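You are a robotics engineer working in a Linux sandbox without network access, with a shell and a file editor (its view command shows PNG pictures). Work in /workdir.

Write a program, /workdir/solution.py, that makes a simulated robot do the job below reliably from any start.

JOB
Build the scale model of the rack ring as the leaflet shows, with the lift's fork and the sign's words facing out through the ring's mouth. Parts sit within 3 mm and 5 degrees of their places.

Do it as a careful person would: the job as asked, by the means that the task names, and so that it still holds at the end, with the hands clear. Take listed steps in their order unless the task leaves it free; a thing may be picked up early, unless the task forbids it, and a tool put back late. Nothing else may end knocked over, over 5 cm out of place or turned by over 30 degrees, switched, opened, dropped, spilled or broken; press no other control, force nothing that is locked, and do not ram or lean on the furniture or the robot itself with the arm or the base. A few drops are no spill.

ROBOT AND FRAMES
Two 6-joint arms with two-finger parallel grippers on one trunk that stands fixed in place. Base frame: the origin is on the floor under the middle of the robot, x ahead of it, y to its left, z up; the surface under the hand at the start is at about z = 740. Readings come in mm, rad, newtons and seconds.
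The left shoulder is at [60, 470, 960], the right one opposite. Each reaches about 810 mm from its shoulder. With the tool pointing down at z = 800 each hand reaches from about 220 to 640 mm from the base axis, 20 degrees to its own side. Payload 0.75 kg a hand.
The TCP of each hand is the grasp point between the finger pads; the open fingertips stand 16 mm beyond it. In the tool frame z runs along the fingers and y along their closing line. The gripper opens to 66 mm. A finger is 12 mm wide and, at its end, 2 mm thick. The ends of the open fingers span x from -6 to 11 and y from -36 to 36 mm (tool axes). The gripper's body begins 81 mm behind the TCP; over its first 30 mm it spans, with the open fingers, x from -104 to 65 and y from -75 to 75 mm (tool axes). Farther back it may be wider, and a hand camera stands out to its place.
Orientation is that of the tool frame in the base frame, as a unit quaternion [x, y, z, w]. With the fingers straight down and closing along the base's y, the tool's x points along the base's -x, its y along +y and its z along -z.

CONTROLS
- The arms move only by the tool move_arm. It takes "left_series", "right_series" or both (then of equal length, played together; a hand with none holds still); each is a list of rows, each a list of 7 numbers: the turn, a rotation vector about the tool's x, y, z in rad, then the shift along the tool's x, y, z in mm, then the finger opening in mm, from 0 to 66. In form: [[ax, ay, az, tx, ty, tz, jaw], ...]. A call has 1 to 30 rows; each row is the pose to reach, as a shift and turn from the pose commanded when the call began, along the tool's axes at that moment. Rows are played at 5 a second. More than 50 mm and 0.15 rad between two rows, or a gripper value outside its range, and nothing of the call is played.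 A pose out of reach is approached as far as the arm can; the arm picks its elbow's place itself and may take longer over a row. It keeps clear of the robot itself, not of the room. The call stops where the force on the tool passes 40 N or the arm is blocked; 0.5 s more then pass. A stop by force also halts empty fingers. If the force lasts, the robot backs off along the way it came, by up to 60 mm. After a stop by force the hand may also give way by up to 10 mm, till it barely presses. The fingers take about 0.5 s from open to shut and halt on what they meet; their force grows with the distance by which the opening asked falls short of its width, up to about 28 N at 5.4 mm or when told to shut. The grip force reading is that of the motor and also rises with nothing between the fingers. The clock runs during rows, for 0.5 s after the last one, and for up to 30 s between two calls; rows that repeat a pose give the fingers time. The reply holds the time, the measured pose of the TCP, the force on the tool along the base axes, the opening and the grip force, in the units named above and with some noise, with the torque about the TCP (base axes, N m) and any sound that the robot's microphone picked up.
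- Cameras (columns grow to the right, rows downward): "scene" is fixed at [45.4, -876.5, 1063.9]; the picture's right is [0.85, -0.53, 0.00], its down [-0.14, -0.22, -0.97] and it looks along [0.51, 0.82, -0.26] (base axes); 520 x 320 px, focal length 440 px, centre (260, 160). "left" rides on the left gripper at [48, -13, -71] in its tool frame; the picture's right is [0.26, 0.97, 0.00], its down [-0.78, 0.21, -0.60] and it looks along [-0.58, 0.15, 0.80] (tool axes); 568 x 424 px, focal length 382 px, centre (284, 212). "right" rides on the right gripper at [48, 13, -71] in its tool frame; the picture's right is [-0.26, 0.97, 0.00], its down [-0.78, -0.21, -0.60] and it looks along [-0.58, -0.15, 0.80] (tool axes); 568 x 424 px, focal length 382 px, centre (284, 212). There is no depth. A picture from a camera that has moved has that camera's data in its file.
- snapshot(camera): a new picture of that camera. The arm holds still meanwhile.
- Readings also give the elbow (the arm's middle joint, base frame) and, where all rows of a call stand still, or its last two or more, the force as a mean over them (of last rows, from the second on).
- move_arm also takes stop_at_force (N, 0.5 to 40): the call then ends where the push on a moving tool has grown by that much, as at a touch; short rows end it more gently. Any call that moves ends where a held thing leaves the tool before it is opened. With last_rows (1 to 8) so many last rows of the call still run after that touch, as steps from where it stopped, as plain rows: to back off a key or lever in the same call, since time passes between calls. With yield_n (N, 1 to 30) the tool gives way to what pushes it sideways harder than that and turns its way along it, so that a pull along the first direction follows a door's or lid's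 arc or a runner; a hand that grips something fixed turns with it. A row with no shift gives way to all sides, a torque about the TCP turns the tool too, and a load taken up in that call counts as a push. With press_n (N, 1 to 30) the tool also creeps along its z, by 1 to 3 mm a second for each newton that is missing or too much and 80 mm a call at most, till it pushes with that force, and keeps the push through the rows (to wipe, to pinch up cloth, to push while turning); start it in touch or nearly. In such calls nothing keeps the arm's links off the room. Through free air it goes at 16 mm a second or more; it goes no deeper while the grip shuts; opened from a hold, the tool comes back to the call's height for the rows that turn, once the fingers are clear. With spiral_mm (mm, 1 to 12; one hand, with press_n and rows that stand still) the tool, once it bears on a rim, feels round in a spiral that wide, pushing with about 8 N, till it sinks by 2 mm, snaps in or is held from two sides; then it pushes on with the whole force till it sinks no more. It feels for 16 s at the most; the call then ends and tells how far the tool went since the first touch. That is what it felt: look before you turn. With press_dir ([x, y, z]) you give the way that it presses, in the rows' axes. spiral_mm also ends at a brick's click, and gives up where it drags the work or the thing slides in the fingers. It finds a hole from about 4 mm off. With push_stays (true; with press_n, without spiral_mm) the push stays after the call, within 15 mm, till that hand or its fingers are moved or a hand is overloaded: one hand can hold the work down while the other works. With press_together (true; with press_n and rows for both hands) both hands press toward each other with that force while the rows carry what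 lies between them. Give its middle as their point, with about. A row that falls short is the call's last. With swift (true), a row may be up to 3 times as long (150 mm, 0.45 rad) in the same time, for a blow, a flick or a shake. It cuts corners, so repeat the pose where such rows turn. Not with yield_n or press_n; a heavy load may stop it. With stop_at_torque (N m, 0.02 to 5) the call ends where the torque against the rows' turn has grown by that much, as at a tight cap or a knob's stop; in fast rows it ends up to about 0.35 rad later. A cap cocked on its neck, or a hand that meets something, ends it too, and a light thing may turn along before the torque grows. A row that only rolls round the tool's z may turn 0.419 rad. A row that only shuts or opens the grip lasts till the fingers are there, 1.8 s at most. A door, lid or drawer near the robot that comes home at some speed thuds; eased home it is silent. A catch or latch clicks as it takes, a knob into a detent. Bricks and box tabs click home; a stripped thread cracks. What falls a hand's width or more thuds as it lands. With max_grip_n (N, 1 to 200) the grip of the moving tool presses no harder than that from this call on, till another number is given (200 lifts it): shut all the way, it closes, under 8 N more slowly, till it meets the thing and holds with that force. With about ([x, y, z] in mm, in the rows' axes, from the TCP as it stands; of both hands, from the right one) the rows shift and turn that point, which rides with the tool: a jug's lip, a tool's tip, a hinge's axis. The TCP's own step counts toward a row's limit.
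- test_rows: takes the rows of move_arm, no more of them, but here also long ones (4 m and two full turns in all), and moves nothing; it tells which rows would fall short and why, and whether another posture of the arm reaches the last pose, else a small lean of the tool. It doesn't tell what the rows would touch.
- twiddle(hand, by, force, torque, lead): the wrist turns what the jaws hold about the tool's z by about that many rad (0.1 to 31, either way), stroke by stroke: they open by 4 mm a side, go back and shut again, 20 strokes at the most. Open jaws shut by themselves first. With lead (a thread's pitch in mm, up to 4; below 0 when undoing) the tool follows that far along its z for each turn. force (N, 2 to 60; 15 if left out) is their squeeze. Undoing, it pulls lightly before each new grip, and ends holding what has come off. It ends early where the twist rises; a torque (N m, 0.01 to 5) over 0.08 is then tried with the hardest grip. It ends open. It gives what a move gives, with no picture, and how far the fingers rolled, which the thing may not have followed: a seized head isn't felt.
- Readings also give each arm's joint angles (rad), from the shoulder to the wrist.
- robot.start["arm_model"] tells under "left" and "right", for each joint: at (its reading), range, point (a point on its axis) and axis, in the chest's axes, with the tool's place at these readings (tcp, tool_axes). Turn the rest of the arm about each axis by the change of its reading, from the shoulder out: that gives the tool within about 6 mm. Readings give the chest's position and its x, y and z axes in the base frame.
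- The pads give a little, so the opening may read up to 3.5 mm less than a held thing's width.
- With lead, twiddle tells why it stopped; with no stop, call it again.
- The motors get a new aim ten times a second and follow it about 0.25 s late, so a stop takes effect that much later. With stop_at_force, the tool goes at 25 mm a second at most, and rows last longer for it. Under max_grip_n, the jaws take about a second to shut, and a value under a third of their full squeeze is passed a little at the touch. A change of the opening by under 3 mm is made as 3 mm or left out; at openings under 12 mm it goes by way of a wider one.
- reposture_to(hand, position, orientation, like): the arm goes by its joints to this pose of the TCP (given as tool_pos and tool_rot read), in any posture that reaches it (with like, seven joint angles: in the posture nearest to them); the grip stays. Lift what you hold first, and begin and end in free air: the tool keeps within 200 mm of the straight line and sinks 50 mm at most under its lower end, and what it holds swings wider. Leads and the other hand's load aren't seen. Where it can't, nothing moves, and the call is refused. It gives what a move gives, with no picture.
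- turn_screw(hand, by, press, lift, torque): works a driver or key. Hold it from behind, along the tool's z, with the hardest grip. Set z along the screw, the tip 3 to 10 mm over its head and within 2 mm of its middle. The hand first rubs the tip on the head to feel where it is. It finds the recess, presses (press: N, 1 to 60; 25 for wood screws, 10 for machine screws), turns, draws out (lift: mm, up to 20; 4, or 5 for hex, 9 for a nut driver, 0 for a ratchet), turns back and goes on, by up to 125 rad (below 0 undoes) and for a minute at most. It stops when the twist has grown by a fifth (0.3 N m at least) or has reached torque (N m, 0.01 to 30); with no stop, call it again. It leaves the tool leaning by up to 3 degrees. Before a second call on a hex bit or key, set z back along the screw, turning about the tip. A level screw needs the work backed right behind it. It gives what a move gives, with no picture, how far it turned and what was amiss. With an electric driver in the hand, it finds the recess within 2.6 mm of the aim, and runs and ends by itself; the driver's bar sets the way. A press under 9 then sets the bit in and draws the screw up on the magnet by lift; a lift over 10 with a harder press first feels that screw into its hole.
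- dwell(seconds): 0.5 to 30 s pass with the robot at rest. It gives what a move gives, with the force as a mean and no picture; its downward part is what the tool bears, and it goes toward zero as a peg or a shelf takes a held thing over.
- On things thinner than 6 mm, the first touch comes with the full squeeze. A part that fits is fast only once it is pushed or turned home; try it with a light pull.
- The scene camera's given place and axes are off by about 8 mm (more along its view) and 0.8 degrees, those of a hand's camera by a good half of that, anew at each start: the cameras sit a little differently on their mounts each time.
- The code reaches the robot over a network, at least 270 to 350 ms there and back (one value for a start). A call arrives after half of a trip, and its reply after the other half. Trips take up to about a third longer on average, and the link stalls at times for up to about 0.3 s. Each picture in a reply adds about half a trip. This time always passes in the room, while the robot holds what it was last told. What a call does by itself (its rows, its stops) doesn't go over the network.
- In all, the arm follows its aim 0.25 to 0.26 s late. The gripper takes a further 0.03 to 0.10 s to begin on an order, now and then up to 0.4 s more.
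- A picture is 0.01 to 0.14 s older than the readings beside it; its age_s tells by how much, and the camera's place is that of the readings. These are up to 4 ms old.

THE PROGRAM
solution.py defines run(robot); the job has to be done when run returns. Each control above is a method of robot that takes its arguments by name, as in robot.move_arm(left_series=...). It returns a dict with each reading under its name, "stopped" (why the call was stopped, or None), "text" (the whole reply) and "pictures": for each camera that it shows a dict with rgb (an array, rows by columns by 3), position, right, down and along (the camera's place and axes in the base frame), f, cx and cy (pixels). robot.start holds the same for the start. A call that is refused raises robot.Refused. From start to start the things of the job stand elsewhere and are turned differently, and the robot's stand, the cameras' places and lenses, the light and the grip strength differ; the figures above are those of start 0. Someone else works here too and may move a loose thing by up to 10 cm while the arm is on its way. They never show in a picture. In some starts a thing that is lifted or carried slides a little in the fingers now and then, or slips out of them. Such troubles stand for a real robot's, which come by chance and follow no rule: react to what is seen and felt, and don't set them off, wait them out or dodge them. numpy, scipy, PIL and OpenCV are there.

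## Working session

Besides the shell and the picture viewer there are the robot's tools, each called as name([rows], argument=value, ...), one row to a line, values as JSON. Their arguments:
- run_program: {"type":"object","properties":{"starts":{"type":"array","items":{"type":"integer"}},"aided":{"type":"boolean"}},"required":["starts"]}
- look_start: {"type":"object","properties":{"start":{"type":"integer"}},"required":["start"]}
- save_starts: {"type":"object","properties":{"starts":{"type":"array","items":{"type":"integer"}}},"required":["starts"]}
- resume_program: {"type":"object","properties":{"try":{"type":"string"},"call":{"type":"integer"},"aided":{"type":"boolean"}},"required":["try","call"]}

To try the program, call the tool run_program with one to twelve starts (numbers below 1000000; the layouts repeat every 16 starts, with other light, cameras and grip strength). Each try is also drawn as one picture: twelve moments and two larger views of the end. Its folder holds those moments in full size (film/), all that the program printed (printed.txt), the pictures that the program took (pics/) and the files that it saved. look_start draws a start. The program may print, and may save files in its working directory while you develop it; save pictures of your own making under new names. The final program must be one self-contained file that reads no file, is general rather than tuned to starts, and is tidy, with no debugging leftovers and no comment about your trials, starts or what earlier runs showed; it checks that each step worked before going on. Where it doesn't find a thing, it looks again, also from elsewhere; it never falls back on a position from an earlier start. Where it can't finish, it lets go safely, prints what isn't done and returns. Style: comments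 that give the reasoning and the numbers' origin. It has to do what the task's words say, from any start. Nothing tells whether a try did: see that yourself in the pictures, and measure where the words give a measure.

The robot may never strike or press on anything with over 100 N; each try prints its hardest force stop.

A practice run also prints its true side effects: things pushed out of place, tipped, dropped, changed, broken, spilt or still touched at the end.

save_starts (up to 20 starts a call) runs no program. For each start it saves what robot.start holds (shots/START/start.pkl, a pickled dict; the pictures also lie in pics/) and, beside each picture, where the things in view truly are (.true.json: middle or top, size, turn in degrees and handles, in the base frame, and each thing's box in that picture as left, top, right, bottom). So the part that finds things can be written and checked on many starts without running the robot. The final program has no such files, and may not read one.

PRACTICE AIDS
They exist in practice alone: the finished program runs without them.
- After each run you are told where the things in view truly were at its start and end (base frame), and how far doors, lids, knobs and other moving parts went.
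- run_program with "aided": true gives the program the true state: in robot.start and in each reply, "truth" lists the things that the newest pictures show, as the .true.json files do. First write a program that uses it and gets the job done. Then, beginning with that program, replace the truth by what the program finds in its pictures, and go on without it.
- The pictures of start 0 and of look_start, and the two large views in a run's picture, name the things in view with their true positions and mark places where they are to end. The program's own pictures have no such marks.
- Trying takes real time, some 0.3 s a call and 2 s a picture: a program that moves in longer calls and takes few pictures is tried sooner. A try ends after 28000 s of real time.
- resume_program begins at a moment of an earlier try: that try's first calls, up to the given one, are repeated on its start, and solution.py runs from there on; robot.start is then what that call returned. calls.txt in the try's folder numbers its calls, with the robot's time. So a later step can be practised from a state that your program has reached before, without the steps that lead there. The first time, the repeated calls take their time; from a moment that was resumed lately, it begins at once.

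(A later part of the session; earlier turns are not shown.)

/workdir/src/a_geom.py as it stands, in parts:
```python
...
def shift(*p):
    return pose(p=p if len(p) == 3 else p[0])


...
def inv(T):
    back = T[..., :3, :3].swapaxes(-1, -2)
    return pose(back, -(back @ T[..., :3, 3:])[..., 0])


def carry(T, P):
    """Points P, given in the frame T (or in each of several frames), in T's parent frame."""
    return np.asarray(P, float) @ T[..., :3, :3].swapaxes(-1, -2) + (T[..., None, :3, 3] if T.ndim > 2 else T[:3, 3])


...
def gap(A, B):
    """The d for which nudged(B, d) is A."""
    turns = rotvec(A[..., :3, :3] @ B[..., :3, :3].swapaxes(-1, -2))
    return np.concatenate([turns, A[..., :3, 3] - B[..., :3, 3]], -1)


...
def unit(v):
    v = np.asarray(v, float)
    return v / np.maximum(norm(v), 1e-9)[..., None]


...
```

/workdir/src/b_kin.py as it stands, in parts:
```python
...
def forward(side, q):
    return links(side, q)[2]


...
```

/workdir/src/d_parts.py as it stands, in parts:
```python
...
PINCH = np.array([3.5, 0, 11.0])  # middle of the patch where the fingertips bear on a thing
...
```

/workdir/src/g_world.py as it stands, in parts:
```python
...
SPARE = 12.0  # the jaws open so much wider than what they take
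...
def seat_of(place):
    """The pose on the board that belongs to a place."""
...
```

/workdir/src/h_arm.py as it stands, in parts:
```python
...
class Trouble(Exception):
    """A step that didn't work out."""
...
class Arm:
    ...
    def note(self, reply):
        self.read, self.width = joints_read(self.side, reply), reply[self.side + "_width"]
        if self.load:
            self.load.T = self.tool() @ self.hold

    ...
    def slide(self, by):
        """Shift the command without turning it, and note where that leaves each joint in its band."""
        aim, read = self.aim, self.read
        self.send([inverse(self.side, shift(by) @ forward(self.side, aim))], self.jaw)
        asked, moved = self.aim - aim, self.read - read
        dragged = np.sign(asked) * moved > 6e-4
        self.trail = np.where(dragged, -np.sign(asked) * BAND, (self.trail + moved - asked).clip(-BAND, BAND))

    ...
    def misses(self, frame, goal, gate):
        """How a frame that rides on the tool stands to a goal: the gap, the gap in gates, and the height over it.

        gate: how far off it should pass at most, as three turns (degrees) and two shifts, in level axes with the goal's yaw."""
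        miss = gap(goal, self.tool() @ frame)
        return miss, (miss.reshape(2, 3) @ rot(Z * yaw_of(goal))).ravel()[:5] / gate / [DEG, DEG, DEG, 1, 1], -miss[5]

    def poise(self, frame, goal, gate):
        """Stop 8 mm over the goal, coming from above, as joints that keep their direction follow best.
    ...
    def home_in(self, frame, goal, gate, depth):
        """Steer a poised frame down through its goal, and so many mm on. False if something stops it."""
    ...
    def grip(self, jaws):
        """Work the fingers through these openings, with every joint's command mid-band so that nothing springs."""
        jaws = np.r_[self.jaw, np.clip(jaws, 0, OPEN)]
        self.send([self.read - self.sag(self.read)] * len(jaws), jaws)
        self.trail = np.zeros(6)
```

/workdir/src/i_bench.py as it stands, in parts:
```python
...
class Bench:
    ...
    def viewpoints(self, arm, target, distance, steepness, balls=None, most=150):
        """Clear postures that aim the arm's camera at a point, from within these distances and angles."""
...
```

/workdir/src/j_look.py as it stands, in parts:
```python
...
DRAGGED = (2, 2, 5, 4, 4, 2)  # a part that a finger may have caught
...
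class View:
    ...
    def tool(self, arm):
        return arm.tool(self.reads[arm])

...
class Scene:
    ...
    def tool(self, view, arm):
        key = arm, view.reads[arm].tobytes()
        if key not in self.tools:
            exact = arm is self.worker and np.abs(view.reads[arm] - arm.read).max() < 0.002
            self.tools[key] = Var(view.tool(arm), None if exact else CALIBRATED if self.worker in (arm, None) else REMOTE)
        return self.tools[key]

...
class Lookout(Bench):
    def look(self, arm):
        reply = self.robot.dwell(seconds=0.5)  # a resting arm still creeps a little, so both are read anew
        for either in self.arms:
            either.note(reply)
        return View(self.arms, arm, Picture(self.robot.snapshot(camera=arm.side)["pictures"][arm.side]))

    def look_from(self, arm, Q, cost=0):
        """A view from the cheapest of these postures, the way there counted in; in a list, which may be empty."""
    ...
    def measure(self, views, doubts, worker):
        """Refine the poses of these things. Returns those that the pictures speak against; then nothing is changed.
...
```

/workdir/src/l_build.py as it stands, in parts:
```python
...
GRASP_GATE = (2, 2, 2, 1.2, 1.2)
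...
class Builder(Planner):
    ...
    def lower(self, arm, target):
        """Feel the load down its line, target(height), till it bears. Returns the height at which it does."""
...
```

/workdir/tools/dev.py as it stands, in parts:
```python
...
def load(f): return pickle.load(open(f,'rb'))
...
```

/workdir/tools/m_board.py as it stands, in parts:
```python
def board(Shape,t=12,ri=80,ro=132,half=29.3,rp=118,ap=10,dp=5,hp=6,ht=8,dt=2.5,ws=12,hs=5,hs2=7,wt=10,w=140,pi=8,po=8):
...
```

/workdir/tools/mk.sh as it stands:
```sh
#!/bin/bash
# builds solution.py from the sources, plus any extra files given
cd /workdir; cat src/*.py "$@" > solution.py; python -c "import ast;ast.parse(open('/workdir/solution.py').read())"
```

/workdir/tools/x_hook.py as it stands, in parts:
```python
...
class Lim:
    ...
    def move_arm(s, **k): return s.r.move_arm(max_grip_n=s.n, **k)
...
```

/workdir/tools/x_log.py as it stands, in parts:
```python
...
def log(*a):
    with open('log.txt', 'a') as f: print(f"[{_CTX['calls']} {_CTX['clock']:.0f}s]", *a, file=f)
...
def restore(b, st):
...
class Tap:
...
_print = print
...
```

View /workdir/view/a.png

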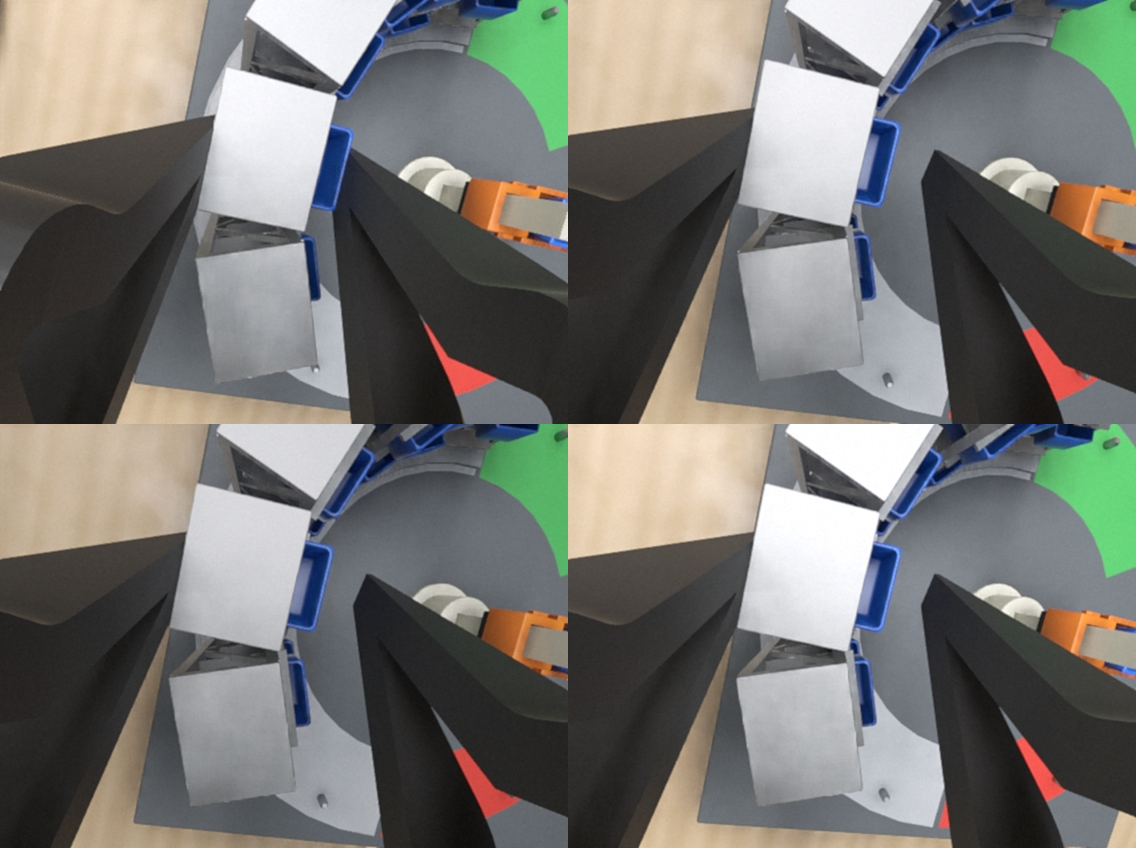

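```bash
cd /workdir; ls runs/057_start66 | grep -vE "^m_|^cp_"; mkdir -p keep/src_057; cp src/* keep/src_057/; cat > tools/x_exp.py <<'E'


# ---- experiment set-up: a builder in the state of a logged measure, at the moment of the resumed call
def revive(robot, run, m, call):
    tap = Tap(robot); start = robot.start; tap.start = pickle.load(open(f'/workdir/runs/{run}/start.pkl', 'rb'))
    pickle.dump(tap.start, open('start.pkl', 'wb'))
    b = Builder(tap); restore(b, pickle.load(open(f'/workdir/runs/{run}/m_{m:03d}.pkl', 'rb'))['state'])
    for e in pickle.load(open(f'/workdir/runs/{run}/sent.pkl', 'rb')):
        if e[0] <= call:
            a = next(a for a in b.arms if a.side == e[1]); a.aim, a.bias, a.trail = e[3], e[5], e[6]
    for a in b.arms: a.note(start)
    return b, tap
def say(arm, tag=''):
    r = _CTX['reply']; _print(tag, 'F', r[arm.side + '_contact_force'], 'w', r[arm.side + '_width'], 'grip', r[arm.side + '_finger_force'], 'tool', arm.tool()[:3, 3], r['stopped'])
E
cat > /tmp/e1.py <<'E'
def run(robot):
    b, tap = revive(robot, '057_start66', 108, 863); arm = b.arms[1]; arm.jaw = 0.0
    _print(robot.start['right_tool_pos'], robot.start['right_width'], robot.start['right_finger_force'], arm.load.T[:3, 3])
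    try:
        h = b.lower(arm, functools.partial(b.target, arm.load)); say(arm, f'lowered {h:.2f}')
    except Trouble as t:
        _print(t)
    b.look(arm); log('END real 0 s', _CTX['snaps'], 'pictures')
E
tools/mk.sh tools/x_log.py tools/x_exp.py /tmp/e1.py
```

```text
calls.txt
film
film.png
log.txt
pics
printed.txt
sent.pkl
solution.py
start.pkl
```

resume_program(try="057_start66", call=863)

```text
start 66: the program ran to its end; ended at 1589 s after 4 calls; force stops 0; side effects: ring section4 broken; bit~0/0 is still touched; picture: runs/058_start66/film.png
truly, at the start (base frame, mm): model board middle [517.0, 51.0, 750.0], turned -96.0 degrees; red footed rack section middle [535.0, 527.0, 800.0], turned -122.0 degrees; rack section middle [371.0, 437.0, 794.0], turned 74.0 degrees; rack section middle [486.0, 306.0, 794.0], turned -61.0 degrees; rack section middle [664.0, 321.0, 794.0], turned -175.0 degrees; green footed rack section middle [646.0, -342.0, 800.0], turned 5.0 degrees; model pedestal middle [404.0, -461.0, 753.0], turned -64.0 degrees; model lift mast middle [557.0, -180.0, 788.0], turned -90.0 degrees; model lift fork middle [750.0, -246.0, 749.0], turned 121.0 degrees; model bin middle [500.0, -147.0, 748.0], turned 2.0 degrees; model tie beam middle [385.0, -315.0, 744.0], turned 89.0 degrees; model sign middle [619.0, -180.0, 760.0], turned -90.0 degrees
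truly, at the end (base frame, mm): model board middle [517.0, 51.0, 750.0], turned -96.0 degrees; red footed rack section middle [476.0, 142.0, 812.0], turned 24.0 degrees; rack section middle [618.0, 42.0, 806.0], turned -96.0 degrees; rack section middle [561.0, -39.0, 808.0], turned -157.0 degrees; rack section middle [576.0, 132.0, 806.0], turned -35.0 degrees; green footed rack section middle [11753.0, -10045.0, -59940.0], turned 144.0 degrees; model pedestal middle [517.0, 50.0, 765.0], turned -96.0 degrees; model lift mast middle [516.0, 51.0, 807.0], turned -96.0 degrees; model lift fork middle [494.0, 53.0, 809.0], turned -96.0 degrees; model bin middle [480.0, 54.0, 809.0], turned 85.0 degrees; leaflet middle [878.0, 57.0, 873.0], turned -94.0 degrees
[480.7, -43.7, 872.9] 23.1 32.6 [461.01 -30.79 754.89]
lowered 0.50 F [-2.1, 0.7, 4.7] w 20.6 grip 33.1 tool [482.56 -44.14 867.05] None
```

```bash
cd /workdir; cut -c1-200 runs/058_start66/log.txt; cat > /tmp/e1.py <<'E'
def run(robot):
    b, tap = revive(robot, '057_start66', 108, 863); arm = b.arms[1]; arm.jaw = 0.0
    try:
        for k in range(3):
            arm.note(tap.dwell(seconds=1.0)); say(arm, 'dwell')
        b.look(arm)
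        for k in range(8):
            arm.slide([0, 0, -1.0]); say(arm, f'slide z {arm.load.T[2, 3]:.2f}')
            if arm.width < 22: break
    except Trouble as t:
        _print(t)
    b.look(arm); log('END real 0 s', _CTX['snaps'], 'pictures')
E
tools/mk.sh tools/x_log.py tools/x_exp.py /tmp/e1.py
```

```text
[1 1586s] HEARD ['heard: crash']
[1 1586s]    slide [-0.03 -0.3  -3.39] -> [-0.69  2.62 -2.66] F [-3.8, -4.6, 2.7] z 752.3
[2 1587s]    slide [ 0. -0. -2.] -> [ 0.01 -0.06 -0.1 ] F [-2.1, 0.7, 4.7] z 752.2
[2 1587s]   lowered to 0.5016874817981716
[4 1589s] END real 0 s 1 pictures
```

resume_program(try="057_start66", call=863)

```text
start 66: the program ran to its end; ended at 1596 s after 9 calls; force stops 0; side effects: ring section4 broken; bit~0/0 is still touched; picture: runs/059_start66/film.png
truly, at the start (base frame, mm): model board middle [517.0, 51.0, 750.0], turned -96.0 degrees; red footed rack section middle [535.0, 527.0, 800.0], turned -122.0 degrees; rack section middle [371.0, 437.0, 794.0], turned 74.0 degrees; rack section middle [486.0, 306.0, 794.0], turned -61.0 degrees; rack section middle [664.0, 321.0, 794.0], turned -175.0 degrees; green footed rack section middle [646.0, -342.0, 800.0], turned 5.0 degrees; model pedestal middle [404.0, -461.0, 753.0], turned -64.0 degrees; model lift mast middle [557.0, -180.0, 788.0], turned -90.0 degrees; model lift fork middle [750.0, -246.0, 749.0], turned 121.0 degrees; model bin middle [500.0, -147.0, 748.0], turned 2.0 degrees; model tie beam middle [385.0, -315.0, 744.0], turned 89.0 degrees; model sign middle [619.0, -180.0, 760.0], turned -90.0 degrees
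truly, at the end (base frame, mm): model board middle [519.0, 51.0, 750.0], turned -95.0 degrees; red footed rack section middle [477.0, 142.0, 812.0], turned 24.0 degrees; rack section middle [619.0, 42.0, 806.0], turned -95.0 degrees; rack section middle [562.0, -40.0, 806.0], turned -157.0 degrees; rack section middle [577.0, 132.0, 806.0], turned -35.0 degrees; green footed rack section middle [11753.0, -10045.0, -59940.0], turned 144.0 degrees; model pedestal middle [519.0, 51.0, 765.0], turned -94.0 degrees; model lift mast middle [517.0, 51.0, 807.0], turned -94.0 degrees; model lift fork middle [495.0, 52.0, 809.0], turned -94.0 degrees; model bin middle [480.0, 54.0, 809.0], turned 86.0 degrees; model tie beam middle [385.0, -315.0, 744.0], turned 89.0 degrees; model sign middle [619.0, -180.0, 760.0], turned -90.0 degrees; leaflet middle [878.0, 57.0, 873.0], turned -94.0 degrees
dwell F [-1.5, -1.2, 0.9] w 23.1 grip 33.0 tool [483.33 -46.82 868.3 ] None
dwell F [-0.7, -2.9, 1.5] w 23.1 grip 31.9 tool [483.4  -46.75 867.84] None
dwell F [-1.7, -2.0, 0.6] w 23.1 grip 32.7 tool [483.34 -46.6  867.74] None
slide z 752.67 F [-2.4, -3.9, 3.7] w 23.1 grip 32.8 tool [483.38 -46.63 867.58] None
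slide z 752.14 F [-0.8, 0.9, 1.7] w 21.0 grip 25.8 tool [483.27 -45.85 867.  ] None
```

```bash
cd /workdir; cut -c1-160 runs/059_start66/log.txt | grep HEARD; cat > /tmp/e1.py <<'E'
def run(robot):
    b, tap = revive(robot, '057_start66', 108, 863); arm = b.arms[1]; arm.jaw = 0.0
    try:
        arm.note(tap.move_arm(right_series=[[0] * 7] * 3, max_grip_n=22)); say(arm, 'softer')
        for k in range(16):
            arm.slide([0, 0, -1.0 if k < 4 else -2.5]); say(arm, f'z {arm.load.T[2, 3]:.2f}')
            if arm.width < 22.4: break
    except Trouble as t:
        _print(t)
    b.look(arm); log('END real 0 s', _CTX['snaps'], 'pictures')
E
tools/mk.sh tools/x_log.py tools/x_exp.py /tmp/e1.py
```

```text
[7 1594s] HEARD ['heard: crash']
```

resume_program(try="057_start66", call=863)

```text
start 66: the program ran to its end; ended at 1605 s after 19 calls; force stops 0; side effects: ring section4 is still touched; picture: runs/060_start66/film.png
truly, at the start (base frame, mm): model board middle [517.0, 51.0, 750.0], turned -96.0 degrees; red footed rack section middle [535.0, 527.0, 800.0], turned -122.0 degrees; rack section middle [371.0, 437.0, 794.0], turned 74.0 degrees; rack section middle [486.0, 306.0, 794.0], turned -61.0 degrees; rack section middle [664.0, 321.0, 794.0], turned -175.0 degrees; green footed rack section middle [646.0, -342.0, 800.0], turned 5.0 degrees; model pedestal middle [404.0, -461.0, 753.0], turned -64.0 degrees; model lift mast middle [557.0, -180.0, 788.0], turned -90.0 degrees; model lift fork middle [750.0, -246.0, 749.0], turned 121.0 degrees; model bin middle [500.0, -147.0, 748.0], turned 2.0 degrees; model tie beam middle [385.0, -315.0, 744.0], turned 89.0 degrees; model sign middle [619.0, -180.0, 760.0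], turned -90.0 degrees
truly, at the end (base frame, mm): model board middle [517.0, 51.0, 750.0], turned -96.0 degrees; red footed rack section middle [476.0, 142.0, 812.0], turned 24.0 degrees; rack section middle [617.0, 40.0, 806.0], turned -96.0 degrees; rack section middle [560.0, -42.0, 807.0], turned -156.0 degrees; rack section middle [576.0, 132.0, 806.0], turned -35.0 degrees; green footed rack section middle [463.0, -26.0, 815.0], turned 145.0 degrees; model pedestal middle [517.0, 51.0, 765.0], turned -96.0 degrees; model lift mast middle [516.0, 51.0, 807.0], turned -96.0 degrees; model lift fork middle [494.0, 53.0, 809.0], turned -96.0 degrees; model bin middle [480.0, 54.0, 809.0], turned 85.0 degrees; model tie beam middle [385.0, -315.0, 744.0], turned 89.0 degrees; model sign middle [619.0, -180.0, 760.0], turned -90.0 degrees; leaflet middle [878.0, 57.0, 873.0], turned -94.0 degrees
softer F [-2.8, -3.0, 0.4] w 23.4 grip 20.7 tool [483.43 -46.75 867.86] None
z 752.37 F [1.7, 2.1, 4.7] w 23.4 grip 21.1 tool [483.75 -46.87 867.38] None
z 752.38 F [-2.8, -4.1, 4.9] w 23.4 grip 20.5 tool [483.8  -46.82 867.4 ] None
z 752.35 F [-0.9, -2.1, 5.6] w 23.4 grip 20.8 tool [483.85 -46.75 867.37] None
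z 752.33 F [-1.5, -1.4, 5.6] w 23.4 grip 20.6 tool [483.85 -46.7  867.4 ] None
z 752.33 F [-1.8, -2.2, 5.8] w 23.4 grip 20.8 tool [484.26 -46.5  867.43] None
z 752.35 F [-0.2, 1.5, 9.5] w 23.4 grip 21.0 tool [485.56 -46.25 867.58] None
z 752.10 F [-0.8, 0.5, 10.4] w 23.4 grip 20.6 tool [486.04 -45.95 867.39] None
z 752.12 F [-2.4, -2.3, 10.9] w 23.4 grip 20.1 tool [486.45 -45.44 867.43] None
z 752.33 F [-1.9, -1.5, 12.4] w 23.4 grip 21.0 tool [487.21 -44.68 867.65] None
z 752.11 F [-2.1, 0.1, 14.1] w 23.4 grip 20.1 tool [488.24 -44.14 867.48] None
z 752.06 F [-3.1, -2.5, 14.6] w 23.4 grip 20.5 tool [488.59 -43.64 867.44] None
z 752.11 F [-2.5, -2.0, 15.4] w 23.4 grip 20.4 tool [489.19 -43.32 867.49] None
z 751.80 F [-0.6, 1.0, 17.6] w 23.4 grip 20.3 tool [489.81 -43.28 867.22] None
z 751.80 F [-0.3, 0.5, 17.6] w 23.4 grip 20.9 tool [490.4  -42.78 867.22] None
z 751.30 F [-0.5, 0.4, 17.4] w 23.1 grip 19.9 tool [491.17 -41.15 866.65] None
z 751.08 F [-0.2, 1.7, 18.3] w 23.1 grip 19.9 tool [491.3  -40.8  866.42] None
```

```bash
cd /workdir; cat > /tmp/e1.py <<'E'
def run(robot):
    b, tap = revive(robot, '057_start66', 108, 863); arm = b.arms[1]; arm.jaw = 0.0
    try:
        arm.note(tap.move_arm(right_series=[[0] * 7] * 3, max_grip_n=12)); say(arm, 'softer')
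        for k in range(6):
            arm.slide([0, 0, -1.0 if k < 4 else -2.5])
        say(arm, f'z {arm.load.T[2, 3]:.2f}')
        for n in (16, 20, 24, 26, 28, 30, 32, 34, 200):
            r = tap.move_arm(right_series=[[0] * 7] * 3, max_grip_n=n); arm.note(r); say(arm, f'grip {n} ' + str('crash' in r['text']))
            if arm.width < 22.4: break
        for k in range(6):
            if arm.width < 22.4: break
            arm.slide([0, 0, -2.5]); say(arm, f'z {arm.load.T[2, 3]:.2f}')
    except Trouble as t:
        _print(t)
    b.look(arm); log('END real 0 s', _CTX['snaps'], 'pictures')
E
tools/mk.sh tools/x_log.py tools/x_exp.py /tmp/e1.py
```

```text
(no output)
```

resume_program(try="057_start66", call=863)

```text
start 66: the program ran to its end; ended at 1603 s after 15 calls; force stops 0; side effects: ring section4 broken; picture: runs/061_start66/film.png
truly, at the start (base frame, mm): model board middle [517.0, 51.0, 750.0], turned -96.0 degrees; red footed rack section middle [535.0, 527.0, 800.0], turned -122.0 degrees; rack section middle [371.0, 437.0, 794.0], turned 74.0 degrees; rack section middle [486.0, 306.0, 794.0], turned -61.0 degrees; rack section middle [664.0, 321.0, 794.0], turned -175.0 degrees; green footed rack section middle [646.0, -342.0, 800.0], turned 5.0 degrees; model pedestal middle [404.0, -461.0, 753.0], turned -64.0 degrees; model lift mast middle [557.0, -180.0, 788.0], turned -90.0 degrees; model lift fork middle [750.0, -246.0, 749.0], turned 121.0 degrees; model bin middle [500.0, -147.0, 748.0], turned 2.0 degrees; model tie beam middle [385.0, -315.0, 744.0], turned 89.0 degrees; model sign middle [619.0, -180.0, 760.0], turned -90.0 degrees
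truly, at the end (base frame, mm): model board middle [517.0, 50.0, 750.0], turned -96.0 degrees; red footed rack section middle [476.0, 142.0, 812.0], turned 24.0 degrees; rack section middle [617.0, 41.0, 806.0], turned -95.0 degrees; rack section middle [558.0, -41.0, 806.0], turned -155.0 degrees; rack section middle [575.0, 132.0, 806.0], turned -36.0 degrees; green footed rack section middle [11755.0, -10045.0, -59940.0], turned 145.0 degrees; model pedestal middle [517.0, 51.0, 765.0], turned -96.0 degrees; model lift mast middle [515.0, 51.0, 807.0], turned -96.0 degrees; model lift fork middle [493.0, 53.0, 809.0], turned -96.0 degrees; model bin middle [480.0, 55.0, 809.0], turned 84.0 degrees; model tie beam middle [385.0, -315.0, 744.0], turned 89.0 degrees; model sign middle [619.0, -180.0, 760.0], turned -90.0 degrees; leaflet middle [878.0, 57.0, 873.0], turned -94.0 degrees
softer F [-2.7, -2.9, 0.3] w 23.4 grip 14.6 tool [483.49 -46.69 867.96] None
z 752.46 F [-0.1, 0.2, 8.1] w 23.4 grip 14.8 tool [485.71 -45.63 867.63] None
grip 16 False F [-1.2, 0.0, 7.2] w 23.4 grip 14.4 tool [486.07 -45.53 867.64] None
grip 20 False F [-1.3, 0.4, 8.7] w 23.4 grip 18.9 tool [486.23 -45.45 867.63] None
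grip 24 False F [-0.4, 0.2, 9.7] w 23.4 grip 19.3 tool [486.15 -45.27 867.66] None
grip 26 False F [-5.0, -6.4, 6.4] w 23.4 grip 25.8 tool [486.28 -45.38 867.82] None
grip 28 False F [-4.7, -5.8, 5.3] w 23.4 grip 25.9 tool [486.21 -45.44 867.85] None
grip 30 True F [-1.7, -1.9, 1.1] w 0.0 grip 23.4 tool [485.07 -45.27 861.13] stopped in row 3 (right hand): the held thing left the tool; the commanded pose is now the measured one
```

```bash
cd /workdir; cat >> tools/x_exp.py <<'E'
def where(b, arm, part, grasp, tag=''):
    amiss = b.measure([b.look(arm)], {part: (4, 4, 5, 4, 4, 3)}, arm)
    _print(tag, 'amiss' if amiss else '', 'seat', gap(inv(b.board.T) @ part.T, seat_of(part.place)) * _U, 'pinch in tool', carry(inv(arm.tool()) @ part.T @ grasp, PINCH) - PINCH, 'w', arm.width)
E
cat > /tmp/e1.py <<'E'
def run(robot):
    b, tap = revive(robot, '057_start67', 62, 544); arm = b.arms[0]; arm.jaw = 0.0
    part = arm.load; grasp = inv(arm.hold); width = arm.span
    try:
        arm.note(tap.move_arm(left_series=[[0] * 7] * 3, max_grip_n=8)); say(arm, 'softer')
        arm.load = None
        where(b, arm, part, grasp, 'held')
        arm.grip([max(width - 3, 3), width + 3, width + SPARE, width + SPARE])
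        where(b, arm, part, grasp, 'open')
        arm.grip([55, 55]); where(b, arm, part, grasp, 'wider')
    except Trouble as t:
        _print(t)
    log('END real 0 s', _CTX['snaps'], 'pictures')
E
tools/mk.sh tools/x_log.py tools/x_exp.py /tmp/e1.py; grep -n "PICK plain rack section 1" runs/057_start67/log.txt | cut -c1-150
```

```text
404:[493 911s] PICK plain rack section 1 left cost 1.5 lean 30 at [561.27 382.58 740.25] spot None
468:[579 1070s] PICK plain rack section 1 left cost 2.1 lean 38 at [534.05  93.84 760.52] spot None
481:[600 1124s] PICK plain rack section 1 left cost 1.4 lean 30 at [520.4   95.1  755.22] spot None
```

resume_program(try="057_start67", call=544)

```text
start 67: the program did not end by itself; ended at 1004 s after 3 calls; force stops 0; side effects: ring section3 is still touched; picture: runs/062_start67/film.png
truly, at the start (base frame, mm): model board middle [434.0, 97.0, 750.0], turned -92.0 degrees; red footed rack section middle [427.0, 435.0, 800.0], turned 72.0 degrees; rack section middle [289.0, 332.0, 794.0], turned -95.0 degrees; rack section middle [300.0, 523.0, 794.0], turned 90.0 degrees; rack section middle [565.0, 383.0, 794.0], turned -26.0 degrees; green footed rack section middle [572.0, -316.0, 800.0], turned -76.0 degrees; model pedestal middle [296.0, -383.0, 753.0], turned -138.0 degrees; model lift mast middle [457.0, -130.0, 788.0], turned -90.0 degrees; model lift fork middle [401.0, -241.0, 749.0], turned 30.0 degrees; model bin middle [584.0, -183.0, 748.0], turned -95.0 degrees; model tie beam middle [298.0, -249.0, 744.0], turned 67.0 degrees; model sign middle [519.0, -130.0, 760.0], turned -90.0 degrees
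truly, at the end (base frame, mm): model board middle [434.0, 97.0, 750.0], turned -92.0 degrees; red footed rack section middle [427.0, 435.0, 800.0], turned 72.0 degrees; rack section middle [481.0, 9.0, 806.0], turned -152.0 degrees; rack section middle [300.0, 523.0, 794.0], turned 90.0 degrees; rack section middle [535.0, 93.0, 806.0], turned -92.0 degrees; green footed rack section middle [572.0, -316.0, 800.0], turned -76.0 degrees; model pedestal middle [434.0, 97.0, 765.0], turned -1.0 degrees; model lift mast middle [433.0, 97.0, 807.0], turned -91.0 degrees; model lift fork middle [410.0, 97.0, 809.0], turned -91.0 degrees; model bin middle [396.0, 98.0, 809.0], turned -92.0 degrees; model tie beam middle [298.0, -249.0, 744.0], turned 67.0 degrees; leaflet middle [762.0, 151.0, 873.0], turned -88.0 degrees
softer F [0.0, 0.7, 1.0] w 30.2 grip 8.6 tool [533.63 101.16 858.59] None
```

```bash
cd /workdir; tail -5 runs/062_start67/printed.txt | cut -c1-200; cat runs/062_start67/log.txt | cut -c1-200; tail -3 runs/062_start67/calls.txt; tail -14 solution.py | head -3
```

```text
softer F [0.0, 0.7, 1.0] w 30.2 grip 8.6 tool [533.63 101.16 858.59] None
545 1002.3 s move_arm
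546 1003.6 s dwell
547 1004.0 s snapshot
    _print(tag, 'amiss' if amiss else '', 'seat', gap(inv(b.board.T) @ part.T, seat_of(part.place)) * _U, 'pinch in tool', carry(inv(arm.tool()) @ part.T @ grasp, PINCH) - PINCH, 'w', arm.width)
def run(robot):
    b, tap = revive(robot, '057_start67', 62, 544); arm = b.arms[0]; arm.jaw = 0.0cat: runs/062_start67/log.txt: No such file or directory
```

```bash
cd /workdir; sed -i 's/{part: (4, 4, 5, 4, 4, 3)}/{part: DRAGGED}/' tools/x_exp.py; tools/mk.sh tools/x_log.py tools/x_exp.py /tmp/e1.py
```

```text
(no output)
```

resume_program(try="057_start67", call=544)

```text
start 67: the program ran to its end; ended at 1013 s after 9 calls; force stops 0; side effects: ring section3 is still touched; picture: runs/063_start67/film.png
truly, at the start (base frame, mm): model board middle [434.0, 97.0, 750.0], turned -92.0 degrees; red footed rack section middle [427.0, 435.0, 800.0], turned 72.0 degrees; rack section middle [289.0, 332.0, 794.0], turned -95.0 degrees; rack section middle [300.0, 523.0, 794.0], turned 90.0 degrees; rack section middle [565.0, 383.0, 794.0], turned -26.0 degrees; green footed rack section middle [572.0, -316.0, 800.0], turned -76.0 degrees; model pedestal middle [296.0, -383.0, 753.0], turned -138.0 degrees; model lift mast middle [457.0, -130.0, 788.0], turned -90.0 degrees; model lift fork middle [401.0, -241.0, 749.0], turned 30.0 degrees; model bin middle [584.0, -183.0, 748.0], turned -95.0 degrees; model tie beam middle [298.0, -249.0, 744.0], turned 67.0 degrees; model sign middle [519.0, -130.0, 760.0], turned -90.0 degrees
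truly, at the end (base frame, mm): model board middle [434.0, 97.0, 750.0], turned -92.0 degrees; red footed rack section middle [427.0, 435.0, 800.0], turned 72.0 degrees; rack section middle [481.0, 9.0, 806.0], turned -152.0 degrees; rack section middle [300.0, 523.0, 794.0], turned 90.0 degrees; rack section middle [541.0, 93.0, 810.0], turned -92.0 degrees; green footed rack section middle [572.0, -316.0, 800.0], turned -76.0 degrees; model pedestal middle [434.0, 97.0, 765.0], turned -1.0 degrees; model lift mast middle [433.0, 97.0, 807.0], turned -91.0 degrees; model lift fork middle [410.0, 97.0, 809.0], turned -91.0 degrees; model bin middle [396.0, 98.0, 809.0], turned -92.0 degrees; model tie beam middle [298.0, -249.0, 744.0], turned 67.0 degrees; leaflet middle [762.0, 151.0, 873.0], turned -88.0 degrees
softer F [0.0, 0.7, 1.0] w 30.2 grip 8.6 tool [533.55 101.08 858.59] None
held  seat [-0.37  0.41  0.06  0.7   0.32  0.85] pinch in tool [ 0.07 -0.05 -0.12] w 30.2
open  seat [-2.98  1.26 -0.   -0.65  1.86  2.5 ] pinch in tool [ 0.35 -5.48 -0.76] w 42.8
wider  seat [-7.36  0.29 -0.03  0.73 -0.14  4.16] pinch in tool [  0.97 -10.92  -1.7 ] w 55.1
```

```bash
cd /workdir; grep -n "" runs/057_start68/log.txt | grep -B22 -A8 "not as expected" | grep -vE "creep|glide|slide|poised" | cut -c1-190 | head -22; cat > /tmp/e1.py <<'E'
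def run(robot):
    b, tap = revive(robot, '057_start67', 62, 544); arm = b.arms[0]; arm.jaw = 0.0
    part = arm.load; grasp = inv(arm.hold); width = arm.span
    _print('grasp in part', carry(grasp, PINCH), grasp[:3, :3].T)
    other = b.arms[1]
    try:
        arm.load = None
        arm.grip([max(width - 3, 3), width + 3, width + SPARE, width + SPARE])
        where(b, arm, part, grasp, 'open')
        target = carry(arm.tool(), PINCH + [0, -20 * np.sign((inv(part.T) @ arm.tool())[1, 1]) * -1, 0])
        views = []
        for k in range(3):
            Q = b.viewpoints(other, target, (95, 150), (0, 35), most=400)
            along = (forward(other.side, Q) @ other.mount)[:, :3, 2]
            want = part.T[:3, :3] @ unit(np.array([(1, -0.25, 0), (-1, -0.25, 0), (0, -1, 0)][k], float))
            _print(len(Q), (along @ want).max(initial=-1))
            if len(Q): views += b.look_from(other, Q, -30 * along @ want)
    except Trouble as t:
        _print(t)
    log('END real 0 s', _CTX['snaps'], 'pictures')
E
tools/mk.sh tools/x_log.py tools/x_exp.py /tmp/e1.py
```

```text
347:[447 842s] m53  board 124/0.80 0/0.00 [ 0.04 -0.02 -0.09 -0.05 -0.41 -0.12] | plain ra 90/0.77 121/0.85 [-0.34 -0.38 -0.59  1.91 -2.61 -0.72]
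348:[447 842s] SITS plain rack section 2 True [ 0.02  0.17  0.44 -1.1   0.16 -0.43]
349:[447 842s] ======== ADVANCE left
350:[447 842s] PICK plain rack section 3 left cost 1.1 lean 30 at [286.74 316.02 740.88] spot None
351:[448 849s]   travel left to [253.35 300.64 894.43] miss [-0.29 -0.38  0.31 -1.13  0.88  1.18] width 43.5
352:[450 850s] m54  plain ra 168/0.84 [ 0.18  0.01 -0.06 -0.19  0.58  0.09]
354:[453 854s] m55  plain ra 167/0.78 184/0.83 [-0.1   0.09  0.02 -0.63 -0.32  0.04]
362:[459 864s]   grip [37.4 31.4 25.4  0.   0. ] width 29.6 force 32.8 moved [ 0.01 -0.19  0.01  0.47  0.1   0.13]
364:[462 867s] m56  plain ra 134/0.83 [ 0.21 -0.26 -0.03  0.36  1.21  0.67]
365:[462 867s] INSERT plain rack section 3 left
366:[463 873s]   travel left to [471.95  27.38 897.76] miss [-0.07  0.13  0.1   0.44  1.98  0.95] width 23.0
367:[465 874s] m57 AMISS ['plain rack section 3'] board 94/0.67 [0. 0. 0. 0. 0. 0.] | plain ra 120/0.09 [0. 0. 0. 0. 0. 0.]
368:[465 874s] PRINT Trouble: not as expected: plain rack section 3.
369:[465 874s] ======== ADVANCE left
370:[465 874s] SET DOWN plain rack section 3 [460. 140. 740.]
371:[466 890s]   travel left to [452.12 142.81 887.34] miss [ 0.33  0.12 -0.14 -0.1   0.51 -2.41] width 23.0
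372:[468 892s] m58 AMISS ['plain rack section 3'] board 87/0.86 [0. 0. 0. 0. 0. 0.] | plain ra 120/0.11 [0. 0. 0. 0. 0. 0.]
```

resume_program(try="057_start67", call=544)

```text
start 67: the program ran to its end; ended at 1006 s after 3 calls; force stops 0; side effects: ring section3 is still touched; picture: runs/064_start67/film.png
truly, at the start (base frame, mm): model board middle [434.0, 97.0, 750.0], turned -92.0 degrees; red footed rack section middle [427.0, 435.0, 800.0], turned 72.0 degrees; rack section middle [289.0, 332.0, 794.0], turned -95.0 degrees; rack section middle [300.0, 523.0, 794.0], turned 90.0 degrees; rack section middle [565.0, 383.0, 794.0], turned -26.0 degrees; green footed rack section middle [572.0, -316.0, 800.0], turned -76.0 degrees; model pedestal middle [296.0, -383.0, 753.0], turned -138.0 degrees; model lift mast middle [457.0, -130.0, 788.0], turned -90.0 degrees; model lift fork middle [401.0, -241.0, 749.0], turned 30.0 degrees; model bin middle [584.0, -183.0, 748.0], turned -95.0 degrees; model tie beam middle [298.0, -249.0, 744.0], turned 67.0 degrees; model sign middle [519.0, -130.0, 760.0], turned -90.0 degrees
truly, at the end (base frame, mm): model board middle [434.0, 97.0, 750.0], turned -92.0 degrees; red footed rack section middle [427.0, 435.0, 800.0], turned 72.0 degrees; rack section middle [481.0, 9.0, 806.0], turned -152.0 degrees; rack section middle [300.0, 523.0, 794.0], turned 90.0 degrees; rack section middle [538.0, 94.0, 808.0], turned -92.0 degrees; green footed rack section middle [572.0, -316.0, 800.0], turned -76.0 degrees; model pedestal middle [434.0, 97.0, 765.0], turned -1.0 degrees; model lift mast middle [433.0, 97.0, 807.0], turned -91.0 degrees; model lift fork middle [410.0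, 97.0, 809.0], turned -91.0 degrees; model bin middle [396.0, 98.0, 809.0], turned -92.0 degrees; model tie beam middle [298.0, -249.0, 744.0], turned 67.0 degrees; leaflet middle [762.0, 151.0, 873.0], turned -88.0 degrees
grasp in part [ 0.02  0.58 97.43] [[ 0.87  0.01  0.49]
 [ 0.01 -1.    0.01]
 [ 0.49 -0.   -0.87]]
open  seat [-1.9   0.61 -0.   -0.25  3.11  2.47] pinch in tool [ 0.39 -5.75 -0.59] w 42.8
0 -1.0
0 -1.0
0 -1.0
```

```bash
cd /workdir; cat > /tmp/e1.py <<'E'
def run(robot):
    b, tap = revive(robot, '057_start67', 62, 544); arm = b.arms[0]; arm.jaw = 0.0
    part = arm.load; grasp = inv(arm.hold); width = arm.span; held = arm.width
    seat = b.board.T @ seat_of(part.place)
    try:
        arm.load = None
        arm.grip([max(width - 3, 3), width + 3, width + SPARE, width + SPARE])
        where(b, arm, part, grasp, 'open')
        for n in range(3):
            arm.grip([width + 3, width + 3])
            where(b, arm, part, grasp, 'near')
            z0 = arm.tool()[2, 3]
            for k in range(4):
                arm.slide(-1.5 * Z); say(arm, 'sunk %.2f' % (z0 - arm.tool()[2, 3]))
                if z0 - arm.tool()[2, 3] > 2.0: break
            arm.grip([width + SPARE] * 2)
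            where(b, arm, part, grasp, 'open')
            if abs(carry(inv(arm.tool()) @ part.T @ grasp, PINCH)[1]) < 2.5: break
    except Trouble as t:
        _print(t)
    log('END real 0 s', _CTX['snaps'], 'pictures')
E
tools/mk.sh tools/x_log.py tools/x_exp.py /tmp/e1.py
```

```text
(no output)
```

resume_program(try="057_start67", call=544)

```text
start 67: the program ran to its end; ended at 1041 s after 33 calls; force stops 0; side effects: ring section3 is still touched; picture: runs/065_start67/film.png
truly, at the start (base frame, mm): model board middle [434.0, 97.0, 750.0], turned -92.0 degrees; red footed rack section middle [427.0, 435.0, 800.0], turned 72.0 degrees; rack section middle [289.0, 332.0, 794.0], turned -95.0 degrees; rack section middle [300.0, 523.0, 794.0], turned 90.0 degrees; rack section middle [565.0, 383.0, 794.0], turned -26.0 degrees; green footed rack section middle [572.0, -316.0, 800.0], turned -76.0 degrees; model pedestal middle [296.0, -383.0, 753.0], turned -138.0 degrees; model lift mast middle [457.0, -130.0, 788.0], turned -90.0 degrees; model lift fork middle [401.0, -241.0, 749.0], turned 30.0 degrees; model bin middle [584.0, -183.0, 748.0], turned -95.0 degrees; model tie beam middle [298.0, -249.0, 744.0], turned 67.0 degrees; model sign middle [519.0, -130.0, 760.0], turned -90.0 degrees
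truly, at the end (base frame, mm): model board middle [434.0, 97.0, 750.0], turned -92.0 degrees; red footed rack section middle [427.0, 435.0, 800.0], turned 72.0 degrees; rack section middle [481.0, 9.0, 806.0], turned -152.0 degrees; rack section middle [300.0, 523.0, 794.0], turned 90.0 degrees; rack section middle [538.0, 94.0, 810.0], turned -92.0 degrees; green footed rack section middle [572.0, -316.0, 800.0], turned -76.0 degrees; model pedestal middle [434.0, 97.0, 765.0], turned -1.0 degrees; model lift mast middle [433.0, 97.0, 807.0], turned -91.0 degrees; model lift fork middle [410.0, 97.0, 809.0], turned -91.0 degrees; model bin middle [396.0, 98.0, 809.0], turned -92.0 degrees; model tie beam middle [298.0, -249.0, 744.0], turned 67.0 degrees; leaflet middle [762.0, 151.0, 873.0], turned -88.0 degrees
open  seat [-3.19  0.52 -0.08 -0.09  0.79  2.79] pinch in tool [ 0.42 -5.53 -0.62] w 42.8
near  seat [-1.27 -0.02 -0.09  0.52  0.17  2.13] pinch in tool [ 0.22 -1.46 -0.13] w 33.8
sunk -0.08 F [2.8, -1.2, -0.8] w 33.8 grip 0.1 tool [533.71 102.01 859.67] None
sunk -0.25 F [2.2, -1.1, -0.8] w 33.8 grip 0.1 tool [534.62 101.65 859.84] None
sunk -0.17 F [-0.7, -0.7, 0.4] w 33.8 grip 0.1 tool [534.27 101.77 859.76] None
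sunk -0.29 F [1.9, -1.5, 0.5] w 33.8 grip 0.2 tool [535.07 101.31 859.88] None
open  seat [-2.63  0.88 -0.05 -0.83  2.88  2.83] pinch in tool [ 0.43 -6.24 -0.67] w 43.9
near  seat [-1.51 -0.07 -0.16  0.44  0.11  2.35] pinch in tool [ 0.32 -1.38 -0.25] w 33.8
sunk 0.01 F [-1.0, 0.3, 0.0] w 33.8 grip 0.1 tool [534.06 102.17 859.64] None
sunk -0.04 F [-2.4, 1.5, -1.1] w 33.8 grip 0.0 tool [533.56 102.26 859.69] None
sunk -0.08 F [-2.5, 1.6, 0.3] w 33.8 grip 0.2 tool [533.79 102.14 859.73] None
sunk -0.32 F [0.2, -1.3, 1.4] w 33.8 grip 0.0 tool [534.93 101.71 859.98] None
open  seat [-2.4   0.46 -0.08 -0.19  2.88  3.12] pinch in tool [ 0.51 -6.24 -0.63] w 43.9
near  seat [-0.92 -0.11 -0.1   0.66  0.43  2.6 ] pinch in tool [ 0.26 -2.01  0.02] w 34.9
sunk -0.17 F [-2.4, 0.8, -0.8] w 34.9 grip 0.1 tool [532.94 102.1  860.38] None
sunk -0.10 F [0.1, -1.4, -1.7] w 34.9 grip 0.1 tool [533.5  101.94 860.3 ] None
sunk -0.09 F [-1.2, 1.3, 0.8] w 34.9 grip 0.1 tool [533.84 101.89 860.3 ] None
sunk -0.12 F [-2.5, 0.6, 1.0] w 34.9 grip 0.1 tool [533.94 101.86 860.32] None
open  seat [-1.89  0.32 -0.   -0.    2.87  3.7 ] pinch in tool [ 0.5  -6.29 -0.42] w 43.9
```

```bash
cd /workdir; cat > /tmp/e1.py <<'E'
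def run(robot):
    b, tap = revive(robot, '057_start67', 62, 544); arm = b.arms[0]; arm.jaw = 0.0
    part = arm.load; grasp = inv(arm.hold); width = arm.span; held = arm.width
    seat = b.board.T @ seat_of(part.place)
    try:
        arm.load = None
        arm.grip([max(width - 3, 3), width + 3, width + SPARE, width + SPARE])
        where(b, arm, part, grasp, 'open')
        for n in range(3):
            arm.grip([width + 3, width + 3])
            aim = shift(PINCH), seat @ grasp @ shift(PINCH), GRASP_GATE
            ok = arm.home_in(*aim, 1.5 + 1.2 * n); say(arm, f'{ok} height {arm.misses(*aim)[2]:.2f}')
            arm.grip([width + SPARE] * 2)
            where(b, arm, part, grasp, 'open')
            if abs(carry(inv(arm.tool()) @ part.T @ grasp, PINCH)[1]) < 2.5: break
    except Trouble as t:
        _print(t)
    log('END real 0 s', _CTX['snaps'], 'pictures')
E
tools/mk.sh tools/x_log.py tools/x_exp.py /tmp/e1.py
```

```text
(no output)
```

resume_program(try="057_start67", call=544)

```text
start 67: the program ran to its end; ended at 1014 s after 9 calls; force stops 0; side effects: none; picture: runs/066_start67/film.png
truly, at the start (base frame, mm): model board middle [434.0, 97.0, 750.0], turned -92.0 degrees; red footed rack section middle [427.0, 435.0, 800.0], turned 72.0 degrees; rack section middle [289.0, 332.0, 794.0], turned -95.0 degrees; rack section middle [300.0, 523.0, 794.0], turned 90.0 degrees; rack section middle [565.0, 383.0, 794.0], turned -26.0 degrees; green footed rack section middle [572.0, -316.0, 800.0], turned -76.0 degrees; model pedestal middle [296.0, -383.0, 753.0], turned -138.0 degrees; model lift mast middle [457.0, -130.0, 788.0], turned -90.0 degrees; model lift fork middle [401.0, -241.0, 749.0], turned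 30.0 degrees; model bin middle [584.0, -183.0, 748.0], turned -95.0 degrees; model tie beam middle [298.0, -249.0, 744.0], turned 67.0 degrees; model sign middle [519.0, -130.0, 760.0], turned -90.0 degrees
truly, at the end (base frame, mm): model board middle [434.0, 97.0, 750.0], turned -92.0 degrees; red footed rack section middle [427.0, 435.0, 800.0], turned 72.0 degrees; rack section middle [481.0, 9.0, 806.0], turned -152.0 degrees; rack section middle [300.0, 523.0, 794.0], turned 90.0 degrees; rack section middle [534.0, 94.0, 806.0], turned -92.0 degrees; green footed rack section middle [572.0, -316.0, 800.0], turned -76.0 degrees; model pedestal middle [434.0, 97.0, 765.0], turned -1.0 degrees; model lift mast middle [433.0, 97.0, 807.0], turned -91.0 degrees; model lift fork middle [410.0, 97.0, 809.0], turned -91.0 degrees; model bin middle [396.0, 98.0, 809.0], turned -92.0 degrees; model tie beam middle [298.0, -249.0, 744.0], turned 67.0 degrees; leaflet middle [762.0, 151.0, 873.0], turned -88.0 degrees
open  seat [-1.95  0.67 -0.   -0.37  3.05  2.64] pinch in tool [ 0.39 -5.7  -0.59] w 42.8
True height -3.01 F [6.2, -3.8, 0.0] w 33.8 grip 0.1 tool [532.8  102.62 854.7 ] None
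open  seat [-3.17 -0.4   0.07  1.37 -6.11  0.33] pinch in tool [ 2.65  0.65 -2.3 ] w 42.8
```

```bash
cd /workdir; cat > /tmp/e1.py <<'E'
def run(robot):
    b, tap = revive(robot, '057_start67', 62, 544); arm = b.arms[0]; arm.jaw = 0.0
    part = arm.load; grasp = inv(arm.hold); width = arm.span
    seat = b.board.T @ seat_of(part.place); arm.load = None
    def caught():
        part.T = arm.tool() @ inv(grasp); part.T = seat
        b.measure([b.look(arm)], {part: DRAGGED}, arm)
        return carry(inv(arm.tool()) @ part.T @ grasp, PINCH)[1]
    def free():
        for n in range(3):
            arm.grip([width + 3, width + 3])
            aim = shift(PINCH), seat @ grasp @ shift(PINCH), GRASP_GATE
            ok = arm.home_in(*aim, 2 + n); h = arm.misses(*aim)[2]
            arm.grip([width + SPARE] * 2); y = caught(); _print('  free', ok, '%.1f -> %.1f' % (h, y))
            if abs(y) < 3: return
        raise Trouble('stuck')
    try:
        arm.grip([max(width - 3, 3), width + 3, width + SPARE, width + SPARE]); free()
        for force in (200, 16, 200, 16):
            arm.note(tap.move_arm(left_series=[[0] * 6 + [arm.jaw]], max_grip_n=force)); out = []
            for dz in np.linspace(-1.2, 1.2, 9):
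                aim = shift(PINCH), shift(dz * Z) @ seat @ grasp @ shift(PINCH), GRASP_GATE
                arm.poise(*aim); arm.home_in(*aim, 0)
                arm.grip([width + 6, width, width - 6, 0, 0]); w, f = arm.width, _CTX['reply']['left_finger_force']
                h = arm.misses(*aim)[2] + dz
                arm.grip([max(width - 3, 3), width + 3, width + SPARE, width + SPARE]); y = caught()
                out.append('%.1f/%.1f/%.0f/%.1f' % (h, w, f, y))
                if abs(y) > 3.5: free()
            _print(force, *out)
    except Trouble as t:
        _print(t, *out)
    log('END real 0 s', _CTX['snaps'], 'pictures')
E
tools/mk.sh tools/x_log.py tools/x_exp.py /tmp/e1.py
```

```text
(no output)
```

resume_program(try="057_start67", call=544)

```text
start 67: the program ran to its end; ended at 1583 s after 443 calls; force stops 0; side effects: none; picture: runs/067_start67/film.png
truly, at the start (base frame, mm): model board middle [434.0, 97.0, 750.0], turned -92.0 degrees; red footed rack section middle [427.0, 435.0, 800.0], turned 72.0 degrees; rack section middle [289.0, 332.0, 794.0], turned -95.0 degrees; rack section middle [300.0, 523.0, 794.0], turned 90.0 degrees; rack section middle [565.0, 383.0, 794.0], turned -26.0 degrees; green footed rack section middle [572.0, -316.0, 800.0], turned -76.0 degrees; model pedestal middle [296.0, -383.0, 753.0], turned -138.0 degrees; model lift mast middle [457.0, -130.0, 788.0], turned -90.0 degrees; model lift fork middle [401.0, -241.0, 749.0], turned 30.0 degrees; model bin middle [584.0, -183.0, 748.0], turned -95.0 degrees; model tie beam middle [298.0, -249.0, 744.0], turned 67.0 degrees; model sign middle [519.0, -130.0, 760.0], turned -90.0 degrees
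truly, at the end (base frame, mm): model board middle [434.0, 97.0, 750.0], turned -92.0 degrees; red footed rack section middle [427.0, 435.0, 800.0], turned 72.0 degrees; rack section middle [481.0, 9.0, 806.0], turned -152.0 degrees; rack section middle [300.0, 523.0, 794.0], turned 90.0 degrees; rack section middle [534.0, 94.0, 806.0], turned -91.0 degrees; green footed rack section middle [572.0, -316.0, 800.0], turned -76.0 degrees; model pedestal middle [434.0, 97.0, 765.0], turned -1.0 degrees; model lift mast middle [433.0, 97.0, 807.0], turned -91.0 degrees; model lift fork middle [410.0, 97.0, 809.0], turned -91.0 degrees; model bin middle [395.0, 98.0, 809.0], turned -92.0 degrees; model tie beam middle [298.0, -249.0, 744.0], turned 67.0 degrees; leaflet middle [762.0, 151.0, 873.0], turned -88.0 degrees
  free True -1.9 -> -0.1
200 -1.3/29.5/33/-1.0 -0.7/29.5/33/0.6 1.9/30.2/33/1.6 1.4/30.2/33/1.7 1.2/30.2/33/0.3 2.1/30.2/32/-0.6 -0.3/29.5/32/0.1 -0.0/29.5/33/0.8 -2.8/29.5/33/-1.8
16 -2.5/29.5/15/-0.8 -1.3/29.5/14/0.4 -1.2/29.5/16/-0.5 -1.8/29.5/16/-0.9 -1.1/29.9/15/-0.1 -0.3/29.9/16/1.7 0.3/29.9/16/-1.1 1.5/30.6/16/0.7 1.3/30.6/16/1.3
  free True -3.3 -> 1.2
200 -0.6/29.5/33/2.1 0.1/29.5/33/2.8 -2.5/29.2/33/-0.3 -0.3/29.5/32/-1.0 3.7/30.6/32/3.3 -0.4/29.5/33/-0.3 0.1/29.5/33/-6.1 -0.1/29.5/33/1.5 0.0/29.5/33/-0.0
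16 -1.1/29.5/16/-1.3 -2.7/29.9/15/-0.5 -0.2/29.9/16/1.0 -0.0/29.9/16/0.2 -1.0/29.5/16/0.2 2.0/31.0/16/2.0 -1.4/29.9/15/0.5 -1.1/29.5/15/-1.0 -1.2/29.5/15/-0.3
```

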